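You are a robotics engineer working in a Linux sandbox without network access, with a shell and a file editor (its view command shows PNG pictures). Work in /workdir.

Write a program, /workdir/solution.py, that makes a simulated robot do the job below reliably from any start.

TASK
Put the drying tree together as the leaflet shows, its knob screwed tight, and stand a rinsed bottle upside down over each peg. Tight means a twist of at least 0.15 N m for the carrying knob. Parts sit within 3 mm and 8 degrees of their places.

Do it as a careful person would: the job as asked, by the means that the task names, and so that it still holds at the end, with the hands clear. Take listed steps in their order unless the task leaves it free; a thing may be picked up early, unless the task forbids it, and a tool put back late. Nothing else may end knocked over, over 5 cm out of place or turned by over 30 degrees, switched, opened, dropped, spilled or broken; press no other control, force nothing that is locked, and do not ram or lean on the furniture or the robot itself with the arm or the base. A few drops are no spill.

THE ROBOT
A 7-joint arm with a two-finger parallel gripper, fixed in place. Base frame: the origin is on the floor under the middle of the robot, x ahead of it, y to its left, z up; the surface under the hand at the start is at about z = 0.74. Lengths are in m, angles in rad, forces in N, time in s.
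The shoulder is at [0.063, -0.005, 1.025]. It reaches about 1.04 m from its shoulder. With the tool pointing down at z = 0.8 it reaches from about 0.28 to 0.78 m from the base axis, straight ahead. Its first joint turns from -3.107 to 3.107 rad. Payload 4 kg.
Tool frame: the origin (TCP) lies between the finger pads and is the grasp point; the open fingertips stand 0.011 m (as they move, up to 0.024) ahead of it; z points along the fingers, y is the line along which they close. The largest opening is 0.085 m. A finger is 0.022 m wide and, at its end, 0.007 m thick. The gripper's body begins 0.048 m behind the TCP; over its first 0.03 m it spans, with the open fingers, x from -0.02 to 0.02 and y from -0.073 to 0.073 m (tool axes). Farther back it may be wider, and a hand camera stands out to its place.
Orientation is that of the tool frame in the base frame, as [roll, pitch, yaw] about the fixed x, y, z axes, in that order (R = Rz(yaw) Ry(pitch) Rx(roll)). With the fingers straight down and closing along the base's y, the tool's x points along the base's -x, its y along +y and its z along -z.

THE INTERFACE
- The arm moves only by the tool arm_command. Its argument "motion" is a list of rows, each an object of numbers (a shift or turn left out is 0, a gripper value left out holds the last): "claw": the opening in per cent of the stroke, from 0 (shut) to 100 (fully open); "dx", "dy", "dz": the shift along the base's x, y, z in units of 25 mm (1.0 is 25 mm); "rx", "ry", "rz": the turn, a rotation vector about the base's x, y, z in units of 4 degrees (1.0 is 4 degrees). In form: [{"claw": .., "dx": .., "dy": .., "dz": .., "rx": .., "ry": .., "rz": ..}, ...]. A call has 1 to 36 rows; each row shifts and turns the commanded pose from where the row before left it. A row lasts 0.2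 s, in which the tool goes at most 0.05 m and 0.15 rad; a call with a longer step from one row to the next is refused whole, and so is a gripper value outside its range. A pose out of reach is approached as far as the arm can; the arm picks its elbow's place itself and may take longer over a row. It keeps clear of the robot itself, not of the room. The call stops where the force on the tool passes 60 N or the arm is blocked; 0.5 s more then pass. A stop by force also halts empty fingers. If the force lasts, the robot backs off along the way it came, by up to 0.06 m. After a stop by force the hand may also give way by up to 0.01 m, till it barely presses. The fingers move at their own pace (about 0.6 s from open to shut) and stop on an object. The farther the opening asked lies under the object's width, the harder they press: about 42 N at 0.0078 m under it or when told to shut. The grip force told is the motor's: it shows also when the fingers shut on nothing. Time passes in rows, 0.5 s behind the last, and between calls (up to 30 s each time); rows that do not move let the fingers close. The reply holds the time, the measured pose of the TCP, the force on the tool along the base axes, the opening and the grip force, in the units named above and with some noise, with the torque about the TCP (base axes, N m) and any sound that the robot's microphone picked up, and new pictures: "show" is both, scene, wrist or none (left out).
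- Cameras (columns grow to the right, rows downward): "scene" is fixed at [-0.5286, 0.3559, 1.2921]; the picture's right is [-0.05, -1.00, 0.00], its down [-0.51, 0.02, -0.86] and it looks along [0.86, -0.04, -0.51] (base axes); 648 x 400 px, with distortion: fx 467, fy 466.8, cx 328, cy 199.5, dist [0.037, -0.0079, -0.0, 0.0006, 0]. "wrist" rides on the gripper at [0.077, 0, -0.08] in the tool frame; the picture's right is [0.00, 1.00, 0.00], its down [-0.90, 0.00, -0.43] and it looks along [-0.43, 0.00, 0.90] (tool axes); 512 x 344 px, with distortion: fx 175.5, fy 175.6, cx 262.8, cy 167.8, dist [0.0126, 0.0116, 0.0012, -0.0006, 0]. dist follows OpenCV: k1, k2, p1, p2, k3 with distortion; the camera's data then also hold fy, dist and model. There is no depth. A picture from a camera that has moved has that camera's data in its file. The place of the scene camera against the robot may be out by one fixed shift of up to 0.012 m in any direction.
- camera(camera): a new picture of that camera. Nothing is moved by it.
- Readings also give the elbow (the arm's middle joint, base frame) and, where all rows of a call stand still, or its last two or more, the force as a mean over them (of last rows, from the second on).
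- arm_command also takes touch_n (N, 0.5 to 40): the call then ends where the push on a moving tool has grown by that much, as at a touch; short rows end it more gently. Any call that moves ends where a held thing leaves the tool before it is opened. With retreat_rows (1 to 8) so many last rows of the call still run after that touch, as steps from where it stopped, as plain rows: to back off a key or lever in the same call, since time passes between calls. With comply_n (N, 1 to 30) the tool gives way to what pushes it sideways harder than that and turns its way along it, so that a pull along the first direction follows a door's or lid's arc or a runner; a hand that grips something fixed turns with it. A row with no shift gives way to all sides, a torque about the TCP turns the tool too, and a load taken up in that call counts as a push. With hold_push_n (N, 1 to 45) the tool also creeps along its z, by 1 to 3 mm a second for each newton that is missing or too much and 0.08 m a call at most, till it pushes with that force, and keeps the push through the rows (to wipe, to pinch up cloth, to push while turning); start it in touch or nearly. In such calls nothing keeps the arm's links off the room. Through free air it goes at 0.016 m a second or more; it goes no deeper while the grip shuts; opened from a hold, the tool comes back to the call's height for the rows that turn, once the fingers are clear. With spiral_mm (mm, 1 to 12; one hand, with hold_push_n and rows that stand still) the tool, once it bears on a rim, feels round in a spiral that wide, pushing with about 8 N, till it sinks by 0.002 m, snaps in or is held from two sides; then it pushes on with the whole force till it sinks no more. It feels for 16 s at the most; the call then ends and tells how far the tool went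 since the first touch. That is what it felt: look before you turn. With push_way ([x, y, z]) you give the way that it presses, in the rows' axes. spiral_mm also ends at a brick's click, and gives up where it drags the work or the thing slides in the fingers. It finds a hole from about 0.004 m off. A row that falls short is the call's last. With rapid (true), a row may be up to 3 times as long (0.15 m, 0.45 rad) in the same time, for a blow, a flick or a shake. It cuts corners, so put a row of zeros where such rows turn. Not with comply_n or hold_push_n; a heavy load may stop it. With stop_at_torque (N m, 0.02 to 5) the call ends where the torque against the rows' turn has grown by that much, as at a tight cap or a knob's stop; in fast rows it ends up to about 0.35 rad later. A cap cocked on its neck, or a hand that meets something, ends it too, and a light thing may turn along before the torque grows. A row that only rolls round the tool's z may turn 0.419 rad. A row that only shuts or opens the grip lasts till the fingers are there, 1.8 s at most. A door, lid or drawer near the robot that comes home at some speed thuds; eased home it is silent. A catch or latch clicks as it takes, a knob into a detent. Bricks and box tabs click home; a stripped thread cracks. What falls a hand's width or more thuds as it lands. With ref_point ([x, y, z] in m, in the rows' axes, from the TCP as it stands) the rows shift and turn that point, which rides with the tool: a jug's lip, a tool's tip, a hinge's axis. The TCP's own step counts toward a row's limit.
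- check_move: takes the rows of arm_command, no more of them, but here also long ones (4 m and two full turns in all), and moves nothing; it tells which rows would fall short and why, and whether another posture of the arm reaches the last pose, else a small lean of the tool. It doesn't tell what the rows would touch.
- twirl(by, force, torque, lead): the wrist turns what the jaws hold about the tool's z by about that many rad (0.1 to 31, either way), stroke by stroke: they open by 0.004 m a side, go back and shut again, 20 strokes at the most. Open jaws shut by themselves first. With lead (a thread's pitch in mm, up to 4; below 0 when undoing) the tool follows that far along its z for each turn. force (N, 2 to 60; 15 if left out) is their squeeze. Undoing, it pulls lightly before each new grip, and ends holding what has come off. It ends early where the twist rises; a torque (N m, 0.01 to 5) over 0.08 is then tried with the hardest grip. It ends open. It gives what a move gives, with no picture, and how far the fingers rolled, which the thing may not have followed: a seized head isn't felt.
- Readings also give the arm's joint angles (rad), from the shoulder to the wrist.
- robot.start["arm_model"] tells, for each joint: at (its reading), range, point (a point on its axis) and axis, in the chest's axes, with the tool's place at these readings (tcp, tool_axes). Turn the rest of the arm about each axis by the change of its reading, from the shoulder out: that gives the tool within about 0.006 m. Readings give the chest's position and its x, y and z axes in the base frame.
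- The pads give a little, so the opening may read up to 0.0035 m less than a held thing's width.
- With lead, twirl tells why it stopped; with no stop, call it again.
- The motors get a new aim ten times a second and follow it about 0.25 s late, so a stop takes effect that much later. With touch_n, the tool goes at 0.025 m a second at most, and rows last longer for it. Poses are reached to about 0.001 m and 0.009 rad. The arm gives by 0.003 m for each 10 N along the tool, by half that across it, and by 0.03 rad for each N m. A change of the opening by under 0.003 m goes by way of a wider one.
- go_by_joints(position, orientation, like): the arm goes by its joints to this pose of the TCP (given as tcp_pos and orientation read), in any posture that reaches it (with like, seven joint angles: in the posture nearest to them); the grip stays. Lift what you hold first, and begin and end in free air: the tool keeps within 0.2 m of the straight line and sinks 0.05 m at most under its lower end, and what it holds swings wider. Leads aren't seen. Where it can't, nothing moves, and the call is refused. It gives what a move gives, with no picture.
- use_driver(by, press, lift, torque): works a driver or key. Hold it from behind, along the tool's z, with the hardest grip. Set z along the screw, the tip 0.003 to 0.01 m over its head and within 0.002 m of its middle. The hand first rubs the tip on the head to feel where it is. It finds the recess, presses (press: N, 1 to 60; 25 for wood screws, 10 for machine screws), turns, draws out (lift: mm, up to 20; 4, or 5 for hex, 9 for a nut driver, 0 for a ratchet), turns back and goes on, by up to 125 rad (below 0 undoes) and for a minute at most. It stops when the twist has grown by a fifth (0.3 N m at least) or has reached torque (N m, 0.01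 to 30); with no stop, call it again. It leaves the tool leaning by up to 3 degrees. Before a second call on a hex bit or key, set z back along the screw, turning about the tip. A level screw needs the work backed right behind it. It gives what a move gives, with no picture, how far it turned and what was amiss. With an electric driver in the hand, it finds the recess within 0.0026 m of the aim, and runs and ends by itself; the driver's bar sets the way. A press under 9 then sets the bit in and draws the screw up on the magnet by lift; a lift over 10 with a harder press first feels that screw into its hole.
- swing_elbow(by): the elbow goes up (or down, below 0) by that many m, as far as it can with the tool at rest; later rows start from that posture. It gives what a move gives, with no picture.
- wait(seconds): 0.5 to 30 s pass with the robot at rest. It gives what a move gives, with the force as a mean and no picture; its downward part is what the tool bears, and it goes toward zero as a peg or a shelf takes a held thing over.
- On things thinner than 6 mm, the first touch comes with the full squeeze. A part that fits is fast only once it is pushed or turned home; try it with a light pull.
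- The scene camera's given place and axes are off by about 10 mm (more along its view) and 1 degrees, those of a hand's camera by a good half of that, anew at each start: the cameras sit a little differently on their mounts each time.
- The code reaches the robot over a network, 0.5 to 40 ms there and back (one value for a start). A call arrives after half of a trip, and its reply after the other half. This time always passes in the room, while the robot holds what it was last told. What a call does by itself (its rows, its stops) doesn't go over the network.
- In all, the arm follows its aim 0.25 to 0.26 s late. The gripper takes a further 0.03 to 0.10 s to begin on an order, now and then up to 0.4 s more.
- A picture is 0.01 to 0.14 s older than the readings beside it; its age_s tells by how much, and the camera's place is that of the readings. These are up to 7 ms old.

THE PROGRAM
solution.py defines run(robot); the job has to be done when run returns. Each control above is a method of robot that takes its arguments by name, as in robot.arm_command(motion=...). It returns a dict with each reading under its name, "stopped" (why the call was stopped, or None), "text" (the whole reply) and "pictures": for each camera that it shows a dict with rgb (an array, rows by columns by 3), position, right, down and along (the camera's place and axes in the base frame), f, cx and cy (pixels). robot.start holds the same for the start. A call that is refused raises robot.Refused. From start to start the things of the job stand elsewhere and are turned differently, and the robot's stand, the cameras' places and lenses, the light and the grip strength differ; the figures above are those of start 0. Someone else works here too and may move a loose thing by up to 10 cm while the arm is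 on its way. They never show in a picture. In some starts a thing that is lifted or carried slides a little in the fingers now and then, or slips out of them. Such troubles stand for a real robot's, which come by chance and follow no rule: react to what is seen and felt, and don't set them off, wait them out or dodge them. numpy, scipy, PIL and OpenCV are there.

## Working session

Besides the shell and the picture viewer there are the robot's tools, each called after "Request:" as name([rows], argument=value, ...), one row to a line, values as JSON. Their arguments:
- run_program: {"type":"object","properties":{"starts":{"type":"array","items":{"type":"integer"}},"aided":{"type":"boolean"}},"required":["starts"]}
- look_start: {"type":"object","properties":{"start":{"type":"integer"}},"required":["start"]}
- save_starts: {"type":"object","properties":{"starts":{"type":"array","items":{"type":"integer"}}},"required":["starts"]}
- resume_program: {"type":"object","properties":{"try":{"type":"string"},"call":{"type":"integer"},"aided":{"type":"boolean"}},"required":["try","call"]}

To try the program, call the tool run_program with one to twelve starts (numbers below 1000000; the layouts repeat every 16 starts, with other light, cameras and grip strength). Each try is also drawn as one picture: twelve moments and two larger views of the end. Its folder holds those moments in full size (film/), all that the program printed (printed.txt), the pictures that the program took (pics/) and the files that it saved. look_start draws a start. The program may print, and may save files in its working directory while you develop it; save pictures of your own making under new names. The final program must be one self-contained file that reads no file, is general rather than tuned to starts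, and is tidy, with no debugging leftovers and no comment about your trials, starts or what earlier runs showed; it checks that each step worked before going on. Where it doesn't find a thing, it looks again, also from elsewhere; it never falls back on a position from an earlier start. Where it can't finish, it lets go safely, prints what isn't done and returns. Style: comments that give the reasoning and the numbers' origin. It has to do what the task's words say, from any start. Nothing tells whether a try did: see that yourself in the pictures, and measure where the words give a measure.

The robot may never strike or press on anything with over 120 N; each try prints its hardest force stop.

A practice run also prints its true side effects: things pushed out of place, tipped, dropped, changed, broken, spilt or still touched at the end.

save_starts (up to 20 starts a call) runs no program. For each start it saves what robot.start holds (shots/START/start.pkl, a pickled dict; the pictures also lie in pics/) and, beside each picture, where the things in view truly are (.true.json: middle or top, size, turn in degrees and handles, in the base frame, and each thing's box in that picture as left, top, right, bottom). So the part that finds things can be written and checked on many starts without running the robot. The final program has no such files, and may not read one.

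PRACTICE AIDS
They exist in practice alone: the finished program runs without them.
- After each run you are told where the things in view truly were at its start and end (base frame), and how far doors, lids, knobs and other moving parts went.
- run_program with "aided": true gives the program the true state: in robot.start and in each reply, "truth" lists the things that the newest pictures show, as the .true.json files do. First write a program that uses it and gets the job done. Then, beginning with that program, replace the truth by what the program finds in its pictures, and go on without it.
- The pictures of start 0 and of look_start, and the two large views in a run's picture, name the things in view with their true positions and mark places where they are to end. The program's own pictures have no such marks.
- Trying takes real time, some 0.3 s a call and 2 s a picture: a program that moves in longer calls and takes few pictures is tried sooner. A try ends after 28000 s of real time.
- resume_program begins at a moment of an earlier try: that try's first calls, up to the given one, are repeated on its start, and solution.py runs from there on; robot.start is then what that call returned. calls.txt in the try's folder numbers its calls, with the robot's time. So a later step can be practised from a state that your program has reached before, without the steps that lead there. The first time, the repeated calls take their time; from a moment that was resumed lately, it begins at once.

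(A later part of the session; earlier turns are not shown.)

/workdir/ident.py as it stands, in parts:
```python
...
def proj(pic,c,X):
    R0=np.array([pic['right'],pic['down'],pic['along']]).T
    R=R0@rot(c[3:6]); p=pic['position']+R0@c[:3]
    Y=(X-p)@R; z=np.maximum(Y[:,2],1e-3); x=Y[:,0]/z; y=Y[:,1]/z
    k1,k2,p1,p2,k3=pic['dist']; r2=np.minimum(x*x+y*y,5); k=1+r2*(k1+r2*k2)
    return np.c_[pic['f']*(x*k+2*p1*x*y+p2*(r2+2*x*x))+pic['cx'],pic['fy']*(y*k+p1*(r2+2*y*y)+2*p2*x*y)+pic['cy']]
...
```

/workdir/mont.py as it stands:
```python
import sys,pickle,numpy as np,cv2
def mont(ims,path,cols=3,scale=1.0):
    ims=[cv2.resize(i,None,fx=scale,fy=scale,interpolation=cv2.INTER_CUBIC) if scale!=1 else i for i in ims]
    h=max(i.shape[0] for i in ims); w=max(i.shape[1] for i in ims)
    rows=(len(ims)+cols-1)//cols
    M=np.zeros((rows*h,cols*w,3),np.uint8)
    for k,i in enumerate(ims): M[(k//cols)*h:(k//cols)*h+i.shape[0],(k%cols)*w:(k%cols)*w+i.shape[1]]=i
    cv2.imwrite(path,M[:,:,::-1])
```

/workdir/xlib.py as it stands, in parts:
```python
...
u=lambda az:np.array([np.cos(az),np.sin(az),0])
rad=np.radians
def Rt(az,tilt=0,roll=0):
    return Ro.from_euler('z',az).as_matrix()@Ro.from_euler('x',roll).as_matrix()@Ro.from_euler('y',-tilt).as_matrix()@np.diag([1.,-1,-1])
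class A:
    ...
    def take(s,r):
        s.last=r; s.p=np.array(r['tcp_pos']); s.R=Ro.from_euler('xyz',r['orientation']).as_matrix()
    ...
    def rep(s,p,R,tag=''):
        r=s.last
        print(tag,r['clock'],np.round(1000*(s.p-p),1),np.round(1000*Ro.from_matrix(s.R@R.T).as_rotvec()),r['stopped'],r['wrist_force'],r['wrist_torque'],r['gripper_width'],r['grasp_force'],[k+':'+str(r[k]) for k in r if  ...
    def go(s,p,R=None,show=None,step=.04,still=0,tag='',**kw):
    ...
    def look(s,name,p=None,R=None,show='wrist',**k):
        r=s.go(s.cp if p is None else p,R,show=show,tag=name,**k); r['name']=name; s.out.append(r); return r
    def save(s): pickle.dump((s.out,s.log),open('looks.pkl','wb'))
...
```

```bash
cd /workdir; head -24 runs/004_start0/printed.txt | cut -c1-170; python3 -c "
from mont import *
o,log=pickle.load(open('runs/004_start0/looks.pkl','rb'))
mont([x['pictures']['wrist']['rgb'] for x in o],'v/m1.png',3,1.1)
"; cat > iktest.py <<'EOF'
import numpy as np,pickle
from scipy.spatial.transform import Rotation as Ro
np.set_printoptions(precision=3,suppress=True,linewidth=160)
st=pickle.load(open('shots/0/start.pkl','rb')); M=st['arm_model']; C=np.array(st['chest position'])
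def fk(q):
    R=np.eye(3);t=np.zeros(3);ax=[];pt=[]
    for a,p,d in zip(np.array(M['axis']),np.array(M['point']),q-np.array(M['at'])):
        ax.append(R@a);pt.append(R@p+t+C); Q=Ro.from_rotvec(a*d).as_matrix(); t=t+R@(p-Q@p); R=R@Q
    return R@M['tcp']+t+C,R@np.array(M['tool_axes']).T,np.array(ax),np.array(pt)
o,log=pickle.load(open('runs/004_start0/looks.pkl','rb'))
for q0,rows,q1 in log:
    if np.abs(np.array(q0)-q1).max()<.1: continue
    q=np.array(q0)
    for r in rows:
        v=np.array([r.get(k,0)*.025 for k in('dx','dy','dz')]+[np.radians(4*r.get(k,0)) for k in('rx','ry','rz')])
        for i in range(10):
            p,R,ax,pt=fk(q); J=np.r_[np.cross(ax,p-pt).T,ax.T]; q=q+np.linalg.pinv(J)@v/10
    print(np.array(q1),q-q1)
for x in o: print(1000*(fk(np.array(x['joint angles']))[0]-x['tcp_pos']))
p,R,ax,pt=fk(np.zeros(7)); print(p,R,ax,pt,sep='\n')
EOF
python3 iktest.py
```

```text
 1.6 [0.4 0.7 0. ] [-2. -0. -6.] None [0.0, 0.8, 0.0] [0.0, 0.03, 0.0] 0.0851 0.0 []
 3.7 [0.3 0.9 0.4] [-1. -1.  1.] None [-0.9, 0.6, -0.5] [-0.02, 0.01, 0.0] 0.038 0.0 []
wait 4.8 [0.3 0.2 0.6] [4. 1. 3.] None [-0.5, -0.2, -0.3] [0.02, -0.01, 0.0] 0.038 0.1 ['mean force:[-0.11, -0.08, -0.05]']
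wait 5.8 [0.3 0.2 0.6] [4. 1. 3.] None [0.2, -0.1, -0.8] [0.01, 0.05, 0.01] 0.038 0.0 ['mean force:[0.07, -0.09, -0.1]']
wait 6.8 [0.3 0.2 0.6] [4. 1. 3.] None [0.0, -0.1, 0.1] [0.0, -0.02, 0.0] 0.038 0.1 ['mean force:[0.21, -0.26, 0.11]']
 7.6 [ 0.9 -0.1 -0.3] [-0.  1. -1.] None [0.1, -0.7, -0.8] [0.02, 0.04, 0.02] 0.038 0.1 []
  corr 7.6 [ 0.5 -0.2 -0.9] [-4.  1. -4.] None [0.1, -0.7, -0.8] [0.02, 0.04, 0.02] 0.038 0.1 []
 8.4 [ 0.2 -0.1  0.9] [-2.  2. -5.] None [0.1, -1.1, 0.7] [0.0, 0.0, 0.01] 0.038 0.0 []
  corr 8.4 [-0.7 -0.   1.2] [-2.  1. -4.] None [0.1, -1.1, 0.7] [0.0, 0.0, 0.01] 0.038 0.0 []
 9.1 [ 0.9 -0.3  1.1] [-4.  3. -1.] None [-1.0, -0.2, -0.3] [-0.01, -0.01, 0.0] 0.038 0.1 []
  corr 9.1 [ 0.7 -0.1  0.2] [-2.  1.  4.] None [-1.0, -0.2, -0.3] [-0.01, -0.01, 0.0] 0.038 0.1 []
pre 9.9 [ 0.8 -0.3  0.9] [-4.  3. -1.] None [0.0, 0.3, 0.5] [0.02, -0.02, -0.01] 0.038 0.1 ['mean force:[0.09, 0.1, 0.42]']
 13.6 [ 1.   0.3 -1.5] [-4.  3. -1.] None [1.0, 0.2, 0.2] [-0.02, 0.02, -0.01] 0.038 0.0 []
  at 13.6 [ 0.8  0.5 -2.4] [-2.  1.  4.] None [1.0, 0.2, 0.2] [-0.02, 0.02, -0.01] 0.038 0.0 []
open 14.4 [ 1.   0.4 -1.1] [-4.  3. -1.] None [-0.2, -0.7, -0.1] [-0.02, -0.01, 0.02] 0.038 0.0 ['mean force:[0.22, -0.16, 0.16]']
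shut 15.9 [1.4 1.8 2.5] [7. 1. 0.] None [0.6, 0.4, 5.8] [0.02, 0.07, 0.0] 0.014 41.6 ['mean force:[0.03, -0.1, 3.87]']
 16.7 [ 0.2 -0.2 -0.3] [-0.  2.  1.] None [-0.9, 0.7, -0.2] [-0.03, 0.0, -0.03] 0.014 41.6 []
wait 19.2 [ 0.5 -0.3 -0.5] [-0.  2. -1.] None [-0.3, 0.6, 0.3] [-0.02, 0.03, 0.04] 0.014 41.6 ['mean force:[0.05, -0.03, -0.46]']
lifted 20.0 [ 0.5 -0.3 -0.5] [-0.  2. -1.] None [0.2, -0.1, -1.5] [-0.02, -0.02, 0.02] 0.014 41.8 ['mean force:[-0.08, -0.27, -0.31]']
 21.6 [-0.2 -0.1  0.8] [-2.  2. -1.] None [0.1, 0.3, -1.5] [-0.03, 0.03, 0.0] 0.014 41.6 []
 23.9 [-0.6 -0.1  2.5] [ 2.  0. -7.] None [0.3, -0.8, -0.7] [-0.05, 0.03, 0.01] 0.014 42.2 []
 24.8 [-0.7 -0.6  2.1] [-0. -1. -5.] None [-1.4, 0.6, -0.7] [0.02, -0.03, 0.0] 0.014 42.2 []
 25.5 [0.4 0.3 1.9] [-1.  0. -4.] None [0.6, -0.8, 0.2] [-0.05, -0.04, 0.01] 0.014 41.8 []
  corr 25.5 [ 1.   0.8 -0.2] [-1.  1.  1.] None [0.6, -0.8, 0.2] [-0.05, -0.04, 0.01] 0.014 41.8 []
[ 0.852  0.333 -0.154  1.478  0.054  1.337  1.602] [ 0.008 -0.005  0.014  0.006 -0.009 -0.004  0.012]
[ 1.293  0.698 -0.033  1.529 -0.12   0.738  0.597] [ 0.003 -0.001  0.005  0.003 -0.008  0.    -0.002]
[ 1.276  0.834 -0.058  1.583 -0.117  0.55   0.618] [ 0.006 -0.006  0.008  0.004 -0.013  0.002  0.008]
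[ 1.297  0.565 -0.03   1.381 -0.103  1.016  0.562] [ 0.012 -0.     0.026  0.005 -0.018 -0.005  0.015]
[ 0.595  0.234 -0.065  1.904 -0.232  1.005  1.639] [ 0.012 -0.     0.012  0.006 -0.002 -0.001  0.008]
[-0.712  0.113 -0.297]
[-0.77   0.219 -0.02 ]
[-0.139  0.504 -0.266]
[ 0.163  0.115 -0.384]
[-0.416  0.138 -0.103]
[-0.368  0.331  0.376]
[0.06  0.001 2.07 ]
[[-1.  0.  0.]
 [-0. -1. -0.]
 [ 0. -0.  1.]]
[[ 0.  0.  1.]
 [ 0.  1.  0.]
 [-0.  0. -1.]
 [-0.  1.  0.]
 [-0.  0. -1.]
 [ 0.  1.  0.]
 [-0.  0. -1.]]
[[ 0.06   0.     0.896]
 [ 0.06  -0.005  1.025]
 [ 0.06  -0.012  1.235]
 [ 0.06  -0.005  1.446]
 [ 0.06   0.001  1.654]
 [ 0.06   0.001  1.76 ]
 [ 0.06   0.001  1.928]]
```

View /workdir/v/m1.png

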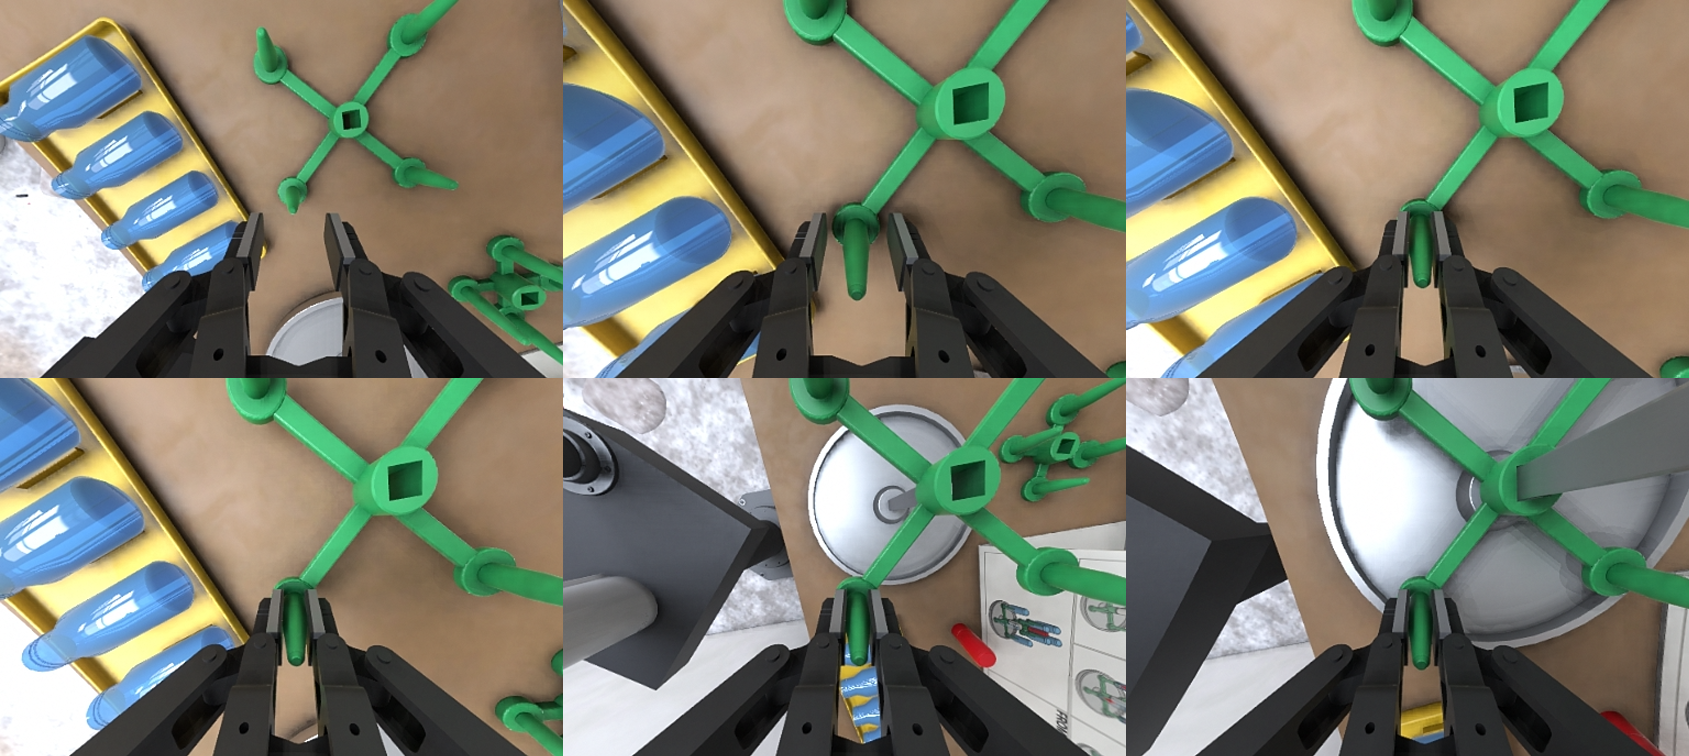

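```bash
cd /workdir; sed -i "s/r\['stopped'\],r\['wrist_force'\]/str(r['stopped'])[:40],r['wrist_force']/; s/\[k+':'+str(r\[k\]) for k in r if k not in KEYS\])/[k+':'+str(r[k])[:200] for k in r if k not in KEYS and not k.startswith('stopped')],file=LOG,flush=True)/" xlib.py; echo "LOG=open('log.txt','w')" >> xlib.py
cat xlib.py > solution.py; cat >> solution.py <<'EOF'
def run(robot):
    a=A(robot)
    D=np.array([.311,.3602,.74]); S=np.array([.4371,.5253,.74]); V=np.array([.5931,.1691,.74]); K=np.array([.5262,.2669,.74])
    a.claw=45; a.go(a.cp,still=1); a.go(a.cp+Z*.2)
    R=Rt(rad(122.8)); a.claw=65
    a.go(V+Z*.2,R); a.go(V+Z*.11); a.go(V+Z*.069,touch_n=5); a.claw=0; a.go(a.cp,still=1)
    a.go(a.cp+Z*.2); a.take(robot.wait(seconds=2)); a.rep(a.cp,a.cR,'wait')
    a.go(D+Z*.26,Rt(rad(134.8))); a.go(D+Z*.238,step=.01); a.look('hoverV',show='both')
    r=a.go(D+Z*.11,touch_n=4,tag='downV'); a.look('inV',show='both')
    a.claw=55; a.go(a.cp,still=1); a.go(a.cp+Z*.1)
    out=rad(-61.2-90); peg=S+u(out)*.044; R=Rt(out+np.pi,rad(12))
    def tcp(peg,R): return peg+Z*.026-R[:,2]*.009
    a.claw=40
    a.go(tcp(peg,R)+Z*.2,R); a.go(tcp(peg,R)+Z*.05); a.go(tcp(peg,R),touch_n=5); a.claw=0; a.go(a.cp,still=1)
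    a.go(a.cp+Z*.19); a.take(robot.wait(seconds=2)); a.rep(a.cp,a.cR,'wait')
    out=rad(-45.2); R=Rt(out+np.pi,rad(12)); T=tcp(D+u(out)*.044,R)
    a.go(T+Z*.19,R); a.go(T+Z*.168,step=.01); a.look('hoverS',show='both')
    r=a.go(T+Z*.11,touch_n=4,tag='downS'); a.look('inS',show='both')
    a.claw=40; a.go(a.cp,still=1); a.go(a.cp+Z*.1)
    R=Rt(rad(135)); a.claw=60
    a.go(K+Z*.25,R); a.go(K+Z*.11); a.go(K+Z*.066,touch_n=5); a.claw=0; a.go(a.cp,still=1)
    a.go(a.cp+Z*.2); a.take(robot.wait(seconds=2)); a.rep(a.cp,a.cR,'wait')
    a.go(D+Z*.26,Rt(rad(45))); a.go(D+Z*.235,step=.01); a.look('hoverK',show='both')
    r=a.go(D+Z*.2,touch_n=5,tag='downK'); a.look('inK',show='both')
    for i in range(3):
        r=robot.twirl(by=31,force=20,torque=.25,lead=1.25); a.take(r); print(r['text'],file=LOG)
        a.cp=a.p.copy(); a.cR=a.R.copy(); a.look('tw',show='both')
    a.save()
EOF
```

```text
(no output)
```

Request:
resume_program(try="004_start0", call=29, aided=true)

```text
start 0: the program ran to its end; ended at 289 s after 45 calls; force stops 0; side effects: dt knob is still touched; picture: runs/005_start0/film.png
truly, at the start (base frame, m): drip dish middle [0.311, 0.361, 0.821], turned -45.0 degrees; large peg star middle [0.203, 0.646, 0.771], turned -65.0 degrees; spacer sleeve middle [0.593, 0.169, 0.775], turned 123.0 degrees; small peg star middle [0.437, 0.526, 0.771], turned -61.0 degrees; rinsed bottle middle [-0.031, 0.601, 0.764], turned -46.0 degrees; rinsed bottle middle [0.011, 0.558, 0.764], turned -46.0 degrees; rinsed bottle middle [0.052, 0.515, 0.764], turned -46.0 degrees; rinsed bottle middle [0.094, 0.472, 0.764], turned -46.0 degrees; rinsed bottle middle [0.408, 0.157, 0.764], turned -36.0 degrees; rinsed bottle middle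 [0.457, 0.122, 0.764], turned -36.0 degrees; rinsed bottle middle [0.505, 0.086, 0.764], turned -36.0 degrees; rinsed bottle middle [0.553, 0.05, 0.764], turned -36.0 degrees; carrying knob middle [0.527, 0.267, 0.774], turned -148.0 degrees; drying tree leaflet middle [0.669, 0.308, 0.873], turned -45.0 degrees; bottle tray middle [0.481, 0.104, 0.747], turned -36.0 degrees
truly, at the end (base frame, m): drip dish middle [0.312, 0.362, 0.821], turned -46.0 degrees; large peg star middle [0.312, 0.362, 0.793], turned -46.0 degrees; spacer sleeve middle [0.312, 0.362, 0.827], turned 134.0 degrees; small peg star middle [0.311, 0.362, 0.893], turned 44.0 degrees; rinsed bottle middle [-0.031, 0.601, 0.764], turned -46.0 degrees; rinsed bottle middle [0.011, 0.558, 0.764], turned -46.0 degrees; rinsed bottle middle [0.052, 0.515, 0.764], turned -46.0 degrees; rinsed bottle middle [0.094, 0.472, 0.764], turned -46.0 degrees; rinsed bottle middle [0.408, 0.157, 0.764], turned -36.0 degrees; rinsed bottle middle [0.457, 0.122, 0.764], turned -36.0 degrees; rinsed bottle middle [0.505, 0.086, 0.764], turned -36.0 degrees; rinsed bottle middle [0.553, 0.05, 0.764], turned -36.0 degrees; carrying knob middle [0.312, 0.362, 0.921], turned 100.0 degrees; bottle tray middle [0.481, 0.104, 0.747], turned -36.0 degrees; drying tree leaflet middle [0.669, 0.308, 0.873], turned -45.0 degrees; bottle tray middle [0.031, 0.537, 0.747], turned -46.0 degrees
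```

```bash
cd /workdir; grep -v -E "^(chest|elbow|joint|orient)" runs/005_start0/log.txt | cut -c1-260 | grep -E "wait|down|hover|^in|^tw|^[a-z]"; python3 -c "
from mont import *
o,log=pickle.load(open('runs/005_start0/looks.pkl','rb'))
mont([x['pictures']['wrist']['rgb'][60:344,80:440] for x in o[:7]]+[o[-1]['pictures']['scene']['rgb'][60:344,130:490]],'v/m1.png',4,1.25)
"
```

```text
wait 55.1 [-1.8 -0.6 -0.9] [-9.  2.  4.] None [0.2, -0.5, 0.2] [0.01, 0.03, -0.01] 0.0279 41.2 ['mean force:[-0.06, -0.05, -0.27]']
hoverV 59.5 [-0.1 -0.7  0.1] [-4.  1.  0.] None [1.1, -0.5, 0.3] [-0.01, 0.02, -0.01] 0.0276 40.7 ['mean force:[0.14, -0.01, -0.44]']
downV 61.6 [ 0.6  0.3 99.3] [-4.  1.  0.] stopped in row 2: the force on the tool  [0.5, -0.3, 1.6] [0.03, 0.01, 0.0] 0.0276 40.6 []
inV 62.4 [0. 0. 0.] [0. 0. 0.] None [-0.3, 0.4, 0.3] [0.02, 0.0, -0.02] 0.0276 41.1 ['mean force:[-0.28, 0.04, 0.29]']
wait 77.5 [-0.  -1.6  0.9] [-1.  6.  4.] None [-0.3, -0.1, -0.4] [-0.02, 0.03, -0.03] 0.0141 41.4 ['mean force:[-0.09, 0.0, -0.27]']
hoverS 82.9 [-1.3 -0.6 -0.3] [-1. -4.  1.] None [0.1, 0.2, -0.8] [-0.02, -0.01, 0.0] 0.0141 41.6 ['mean force:[-0.09, -0.15, -0.16]']
downS 84.7 [-2.3 -0.8 36.6] [-1. -4.  1.] stopped in row 1: the force on the tool  [-0.1, 0.2, -0.4] [0.01, 0.0, 0.0] 0.0141 41.9 []
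inS 85.4 [0.1 0.  0.1] [0. 0. 0.] None [0.0, 0.6, -0.3] [-0.05, -0.02, -0.02] 0.0141 41.6 ['mean force:[-0.03, 0.14, -0.61]']
wait 98.4 [ 0.  -1.2 -3.1] [2. 4. 2.] None [0.1, 0.5, -0.8] [0.0, 0.0, -0.02] 0.0255 41.6 ['mean force:[0.15, 0.13, -0.31]']
hoverK 103.6 [ 0.3  0.7 -0.6] [ 3. -1. -0.] None [-0.9, -0.1, -0.9] [0.03, 0.02, 0.01] 0.0255 42.1 ['mean force:[-0.15, -0.05, -0.2]']
downK 105.1 [-0.7 -0.2 19.9] [3. 3. 1.] stopped in row 1: the force on the tool  [-3.0, -2.9, -0.8] [-0.01, 0.1, 0.02] 0.0255 41.8 []
inK 105.9 [-0.1  0.   0. ] [0. 0. 0.] None [-3.2, -2.5, -0.7] [0.03, 0.12, 0.01] 0.0255 41.5 ['mean force:[-2.58, -1.93, -1.03]']
clock: 172.0
tcp_pos: [0.3123, 0.3617, 0.9575]
wrist_force: [0.1, 0.4, 0.2]
mean force: [-0.18, -0.13, 0.1]
wrist_torque: [0.0, 0.02, 0.01]
gripper_width: 0.0379
grasp_force: 0.0
fingers rolled: 16.232
strokes: 6
tw 173.0 [0.  0.  0.1] [0. 0. 0.] None [-0.9, 0.7, -0.5] [-0.03, 0.01, 0.01] 0.0255 41.9 ['mean force:[-0.27, -0.2, -0.2]']
clock: 233.1
tcp_pos: [0.3121, 0.361, 0.9554]
wrist_force: [0.3, 0.4, -0.2]
mean force: [0.07, 0.15, -0.11]
wrist_torque: [0.0, 0.01, 0.02]
gripper_width: 0.0382
grasp_force: 0.1
fingers rolled: 12.566
strokes: 5
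tw 234.0 [0.  0.3 0.1] [0. 0. 1.] None [-0.1, 0.8, -0.2] [0.01, -0.05, 0.0] 0.0257 42.1 ['mean force:[-0.13, 0.55, 0.09]']
clock: 288.4
tcp_pos: [0.3123, 0.362, 0.9534]
wrist_force: [-0.4, 0.3, -0.5]
mean force: [-0.02, -0.11, 0.17]
wrist_torque: [0.0, 0.01, -0.01]
gripper_width: 0.0383
grasp_force: 0.1
fingers rolled: 8.744
strokes: 5
stopped: the twist at the wrist rose to the torque asked for
tw 289.3 [0. 0. 0.] [-0. -2. -0.] None [-0.2, -0.2, 1.0] [0.05, 0.33, -0.15] 0.0257 41.7 ['mean force:[0.09, -0.14, 0.13]']
```

View /workdir/v/m1.png

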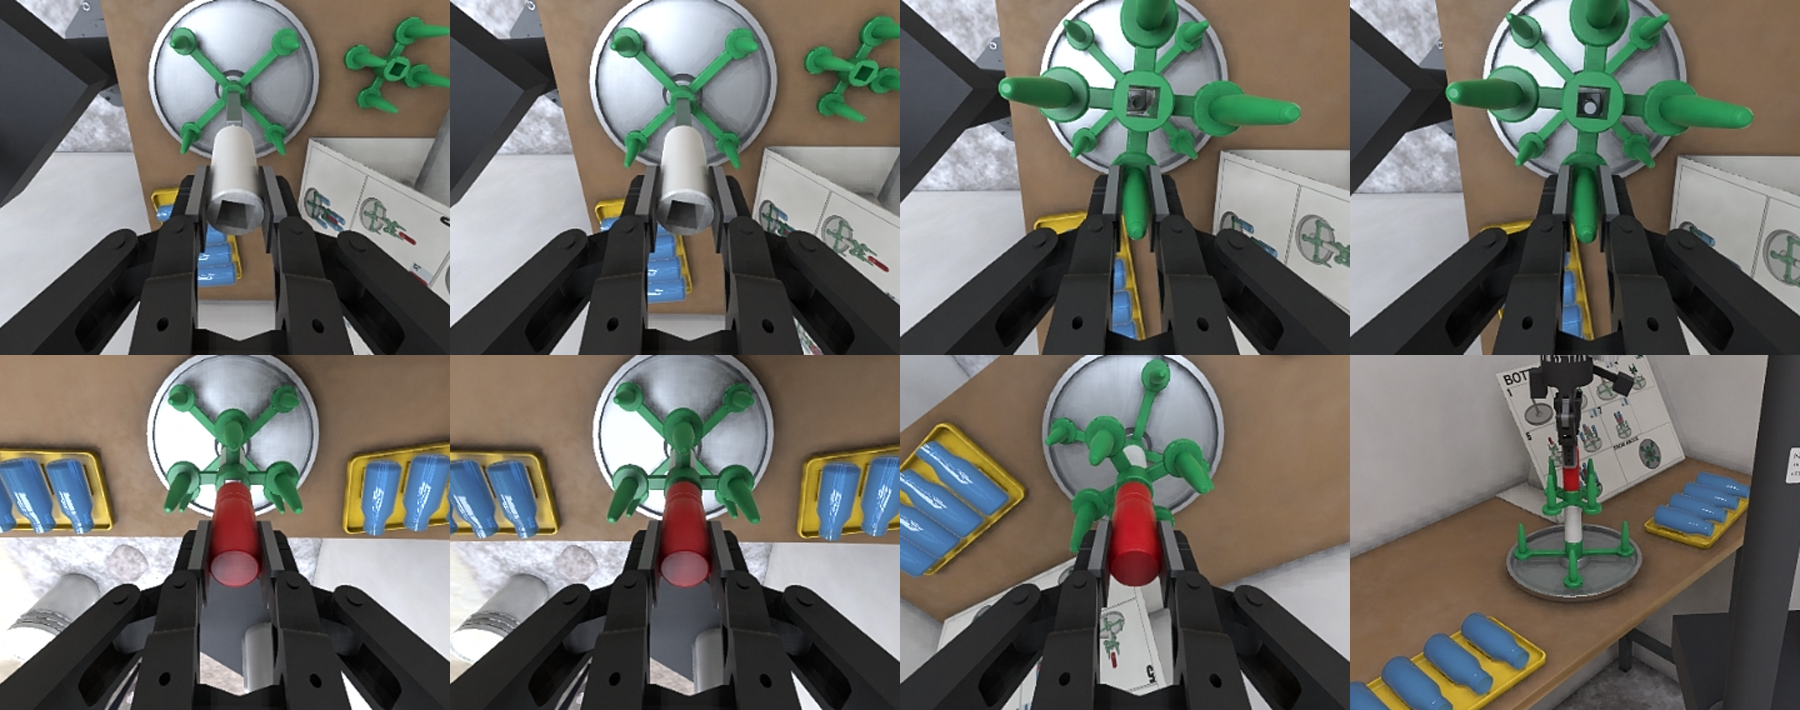

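```bash
cd /workdir; ls runs/005_start0/film | head -20; cat xlib.py > solution.py; cat >> solution.py <<'EOF'
def run(robot):
    a=A(robot)
    c=robot.start['pictures']['scene']; P=np.array([.12,.40,.93])
    a.go(P+Z*.1,Rt(rad(120))); a.claw=47
    a.go(P,Rt(rad(85))); a.look('side',show='scene')
    a.go(P,Rt(rad(175))); a.look('front',show='scene')
    a.claw=100; a.look('front',show='scene',still=2)
    a.go(P,Rt(rad(85)));  a.go(P,Rt(rad(-5))); a.claw=0; a.look('back',show='scene',still=2)
    a.save()
EOF
```

```text
00_0s.png
01_19s.png
02_31s.png
03_46s.png
04_60s.png
05_68s.png
06_83s.png
07_91s.png
08_104s.png
09_173s.png
10_234s.png
11_289s.png
```

Request:
run_program(starts=[0])

```text
start 0: the program ran to its end; ended at 18 s after 9 calls; force stops 0; side effects: none; picture: runs/006_start0/film.png
truly, at the start (base frame, m): drip dish middle [0.311, 0.361, 0.821], turned -45.0 degrees; large peg star middle [0.203, 0.646, 0.771], turned -65.0 degrees; spacer sleeve middle [0.593, 0.169, 0.775], turned 123.0 degrees; small peg star middle [0.437, 0.526, 0.771], turned -61.0 degrees; rinsed bottle middle [-0.031, 0.601, 0.764], turned -46.0 degrees; rinsed bottle middle [0.011, 0.558, 0.764], turned -46.0 degrees; rinsed bottle middle [0.052, 0.515, 0.764], turned -46.0 degrees; rinsed bottle middle [0.094, 0.472, 0.764], turned -46.0 degrees; rinsed bottle middle [0.408, 0.157, 0.764], turned -36.0 degrees; rinsed bottle middle [0.457, 0.122, 0.764], turned -36.0 degrees; rinsed bottle middle [0.505, 0.086, 0.764], turned -36.0 degrees; rinsed bottle middle [0.553, 0.05, 0.764], turned -36.0 degrees; carrying knob middle [0.527, 0.267, 0.774], turned -148.0 degrees; drying tree leaflet middle [0.669, 0.308, 0.873], turned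 -45.0 degrees; bottle tray middle [0.481, 0.104, 0.747], turned -36.0 degrees
truly, at the end (base frame, m): drip dish middle [0.311, 0.361, 0.821], turned -45.0 degrees; large peg star middle [0.203, 0.646, 0.771], turned -65.0 degrees; spacer sleeve middle [0.593, 0.169, 0.775], turned 123.0 degrees; small peg star middle [0.437, 0.526, 0.771], turned -61.0 degrees; rinsed bottle middle [-0.031, 0.601, 0.764], turned -46.0 degrees; rinsed bottle middle [0.011, 0.558, 0.764], turned -46.0 degrees; rinsed bottle middle [0.052, 0.515, 0.764], turned -46.0 degrees; rinsed bottle middle [0.094, 0.472, 0.764], turned -46.0 degrees; rinsed bottle middle [0.408, 0.157, 0.764], turned -36.0 degrees; rinsed bottle middle [0.457, 0.122, 0.764], turned -36.0 degrees; rinsed bottle middle [0.505, 0.086, 0.764], turned -36.0 degrees; rinsed bottle middle [0.553, 0.05, 0.764], turned -36.0 degrees; carrying knob middle [0.527, 0.267, 0.774], turned -148.0 degrees; bottle tray middle [0.031, 0.537, 0.747], turned -46.0 degrees
```

```bash
cd /workdir; cat > g.py <<'EOF'
from mont import *
from ident import proj,Ro
o,log=pickle.load(open('runs/006_start0/looks.pkl','rb'))
ims=[]
for i,x in enumerate(o):
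    p=x['pictures']['scene']; R=Ro.from_euler('xyz',x['orientation']).as_matrix(); t=np.array(x['tcp_pos']); k=3
    im=cv2.resize(np.clip(255*(p['rgb']/255.)**.6,0,255).astype(np.uint8),None,fx=k,fy=k,interpolation=cv2.INTER_CUBIC).copy()
    ax=0 if i==0 else 1
    for a in np.arange(-.1,.121,.02):
        for z in np.arange(-.3,.021,.02):
            v=np.zeros(3);v[ax]=a;v[2]=z
            q=(proj(p,np.zeros(6),(t+R@v)[None])[0]+.5)*k
            cv2.circle(im,tuple(q.astype(int)),2,(255,0,0) if abs(a)<1e-6 or abs(z*10-round(z*10))<1e-6 else (0,200,0),-1)
    q=(proj(p,np.zeros(6),t[None])[0]*k).astype(int); ims.append(im[max(0,q[1]-640):q[1]+70,q[0]-270:q[0]+270])
mont(ims[:3],'v/m1.png',3)
EOF
python3 g.py
```

```text
(no output)
```

View /workdir/v/m1.png

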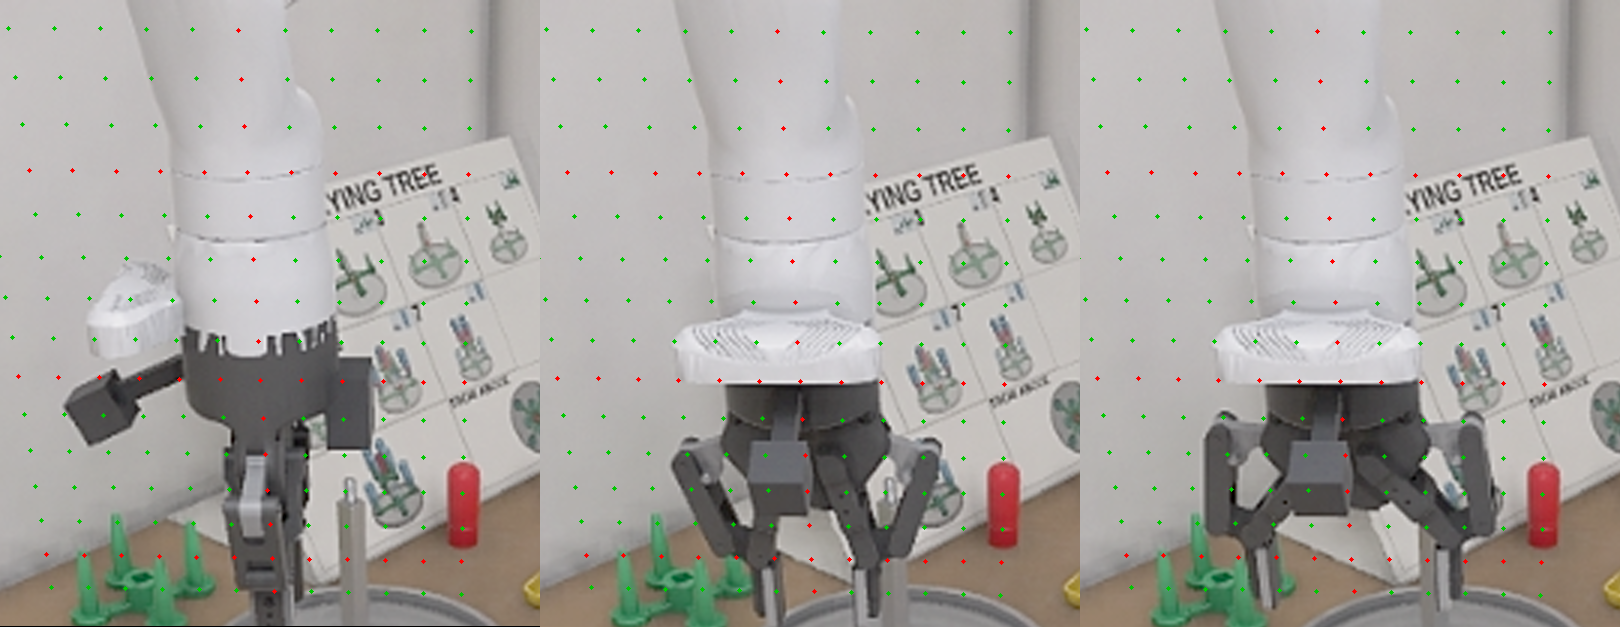

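```bash
cd /workdir; mkdir -p src; cat > src/10_base.py <<'EOF'
import itertools
from collections import namedtuple

import cv2
import numpy as np
from scipy.ndimage import gaussian_filter1d, map_coordinates
from scipy.spatial.transform import Rotation

# Lengths are in m and angles in rad. A pose is a 4 x 4 matrix.
DEG = np.pi / 180
UP = np.array([0.0, 0.0, 1.0])
TABLE = 0.74  # height of the bench top, from the task


class Trouble(Exception):
    """A step did not work. The caller tries it anew or gives up."""


# --------------------------------------------------------------------------
# Poses
# --------------------------------------------------------------------------

def pose(shift=(0, 0, 0), turn=(0, 0, 0)):
    """The pose with this origin and this rotation vector."""
    T = np.eye(4)
    T[:3, :3] = cv2.Rodrigues(np.asarray(turn, float))[0]
    T[:3, 3] = shift
    return T


def yawed(angle):
    return pose(turn=UP * angle)


def shifted(T, by):
    """T (one pose or many) shifted along the base's axes."""
    T = np.array(T)
    T[..., :3, 3] += by
    return T


def apply(T, points):
    return points @ T[:3, :3].T + T[:3, 3]


def inverse(T):
    return np.linalg.inv(T)


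def difference(A, B):
    """Shift and rotation vector, in base axes, that lead from A to B."""
    turn = Rotation.from_matrix(B[:3, :3] @ A[:3, :3].T).as_rotvec()
    return np.r_[B[:3, 3] - A[:3, 3], turn]


def nudged(T, step):
    """T shifted and turned about its own origin: undoes difference()."""
    N = shifted(T, step[:3])
    N[:3, :3] = pose(turn=step[3:])[:3, :3] @ T[:3, :3]
    return N


def norm(v):
    return np.linalg.norm(v, axis=-1)


def heading(angle):
    return np.array([np.cos(angle), np.sin(angle), 0.0])


def bearing(v):
    return np.arctan2(v[1], v[0])


def wrapped(angle, period=2 * np.pi):
    return (angle + period / 2) % period - period / 2


def lean(T):
    """Angle between a part's axis and the vertical."""
    return np.arccos(np.clip(T[2, 2], -1, 1))


def hand_pose(point, side, tilt=0.0):
    """Fingers down, camera toward the bearing side, then the fingers swung
    toward that side by tilt."""
    return pose(point, UP * side) @ pose(turn=(0, -tilt, 0)) @ np.diag([1.0, -1, -1, 1])

EOF
cat xlib.py > solution.py; cat >> solution.py <<'EOF'
def run(robot):
    a=A(robot); st=robot.start
    T={}
    def note(r):
        for t in r.get('truth',[]): T[t['name']]=t
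    note(st)
    p=a.p.copy(); az=np.arctan2(p[1],p[0]-.06); S=np.array([.06,0,0])
    a.go(p+Z*(1.08-p[2]))
    P=S+u(az)*.46+Z*1.06; R=Rt(az,rad(20))
    r=robot.go_by_joints(position=list(P),orientation=list(Ro.from_matrix(R).as_euler('xyz')),like=[az,.1,0,1.7,0,1.0,0]); a.take(r); a.cp=P; a.cR=R; a.rep(P,R,'gbj'); print(r['text'],file=LOG)
    for d in (0,35,0,-35):
        k=az+rad(d)
        if d==0 and a.out: a.go(S+u(k)*.46+Z*1.06,Rt(k,rad(20))); continue
        note(a.look('wide',S+u(k)*.46+Z*1.06,Rt(k,rad(20))))
    D=np.array(T['drip dish']['centre']); D[2]=.74; az=np.arctan2(D[1],D[0]-.06)
    a.go(D+Z*.3,Rt(az))
    for d,t,off,h in ((-55,0,.03,.21),(-110,25,-.04,.19),(-55,0,0,.25),(0,0,.03,.21),(55,0,0,.25),(110,-20,.06,.23),(75,20,0,.21)):
        k=az+rad(d)
        if off==0 and t==0: a.go(D+Z*h,Rt(k)); continue
        note(a.look('cal',D+u(k)*off+Z*h,Rt(k,rad(t))))
    a.go(D+Z*.3,Rt(az))
    w=np.radians(T['drip dish']['yaw']); w=rad(-45) if np.degrees(az)>25 else rad(-90)
    for s in (.28,-.3):
        P=D+u(w)*s+u(w+np.pi/2)*.02+Z*.26
        note(a.look('side',P,Rt(w+np.pi/2,rad(20)))); a.go(D+Z*.3,Rt(az))
    a.out.insert(0,dict(st,name='start')); a.save()
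EOF
```

```text
(no output)
```

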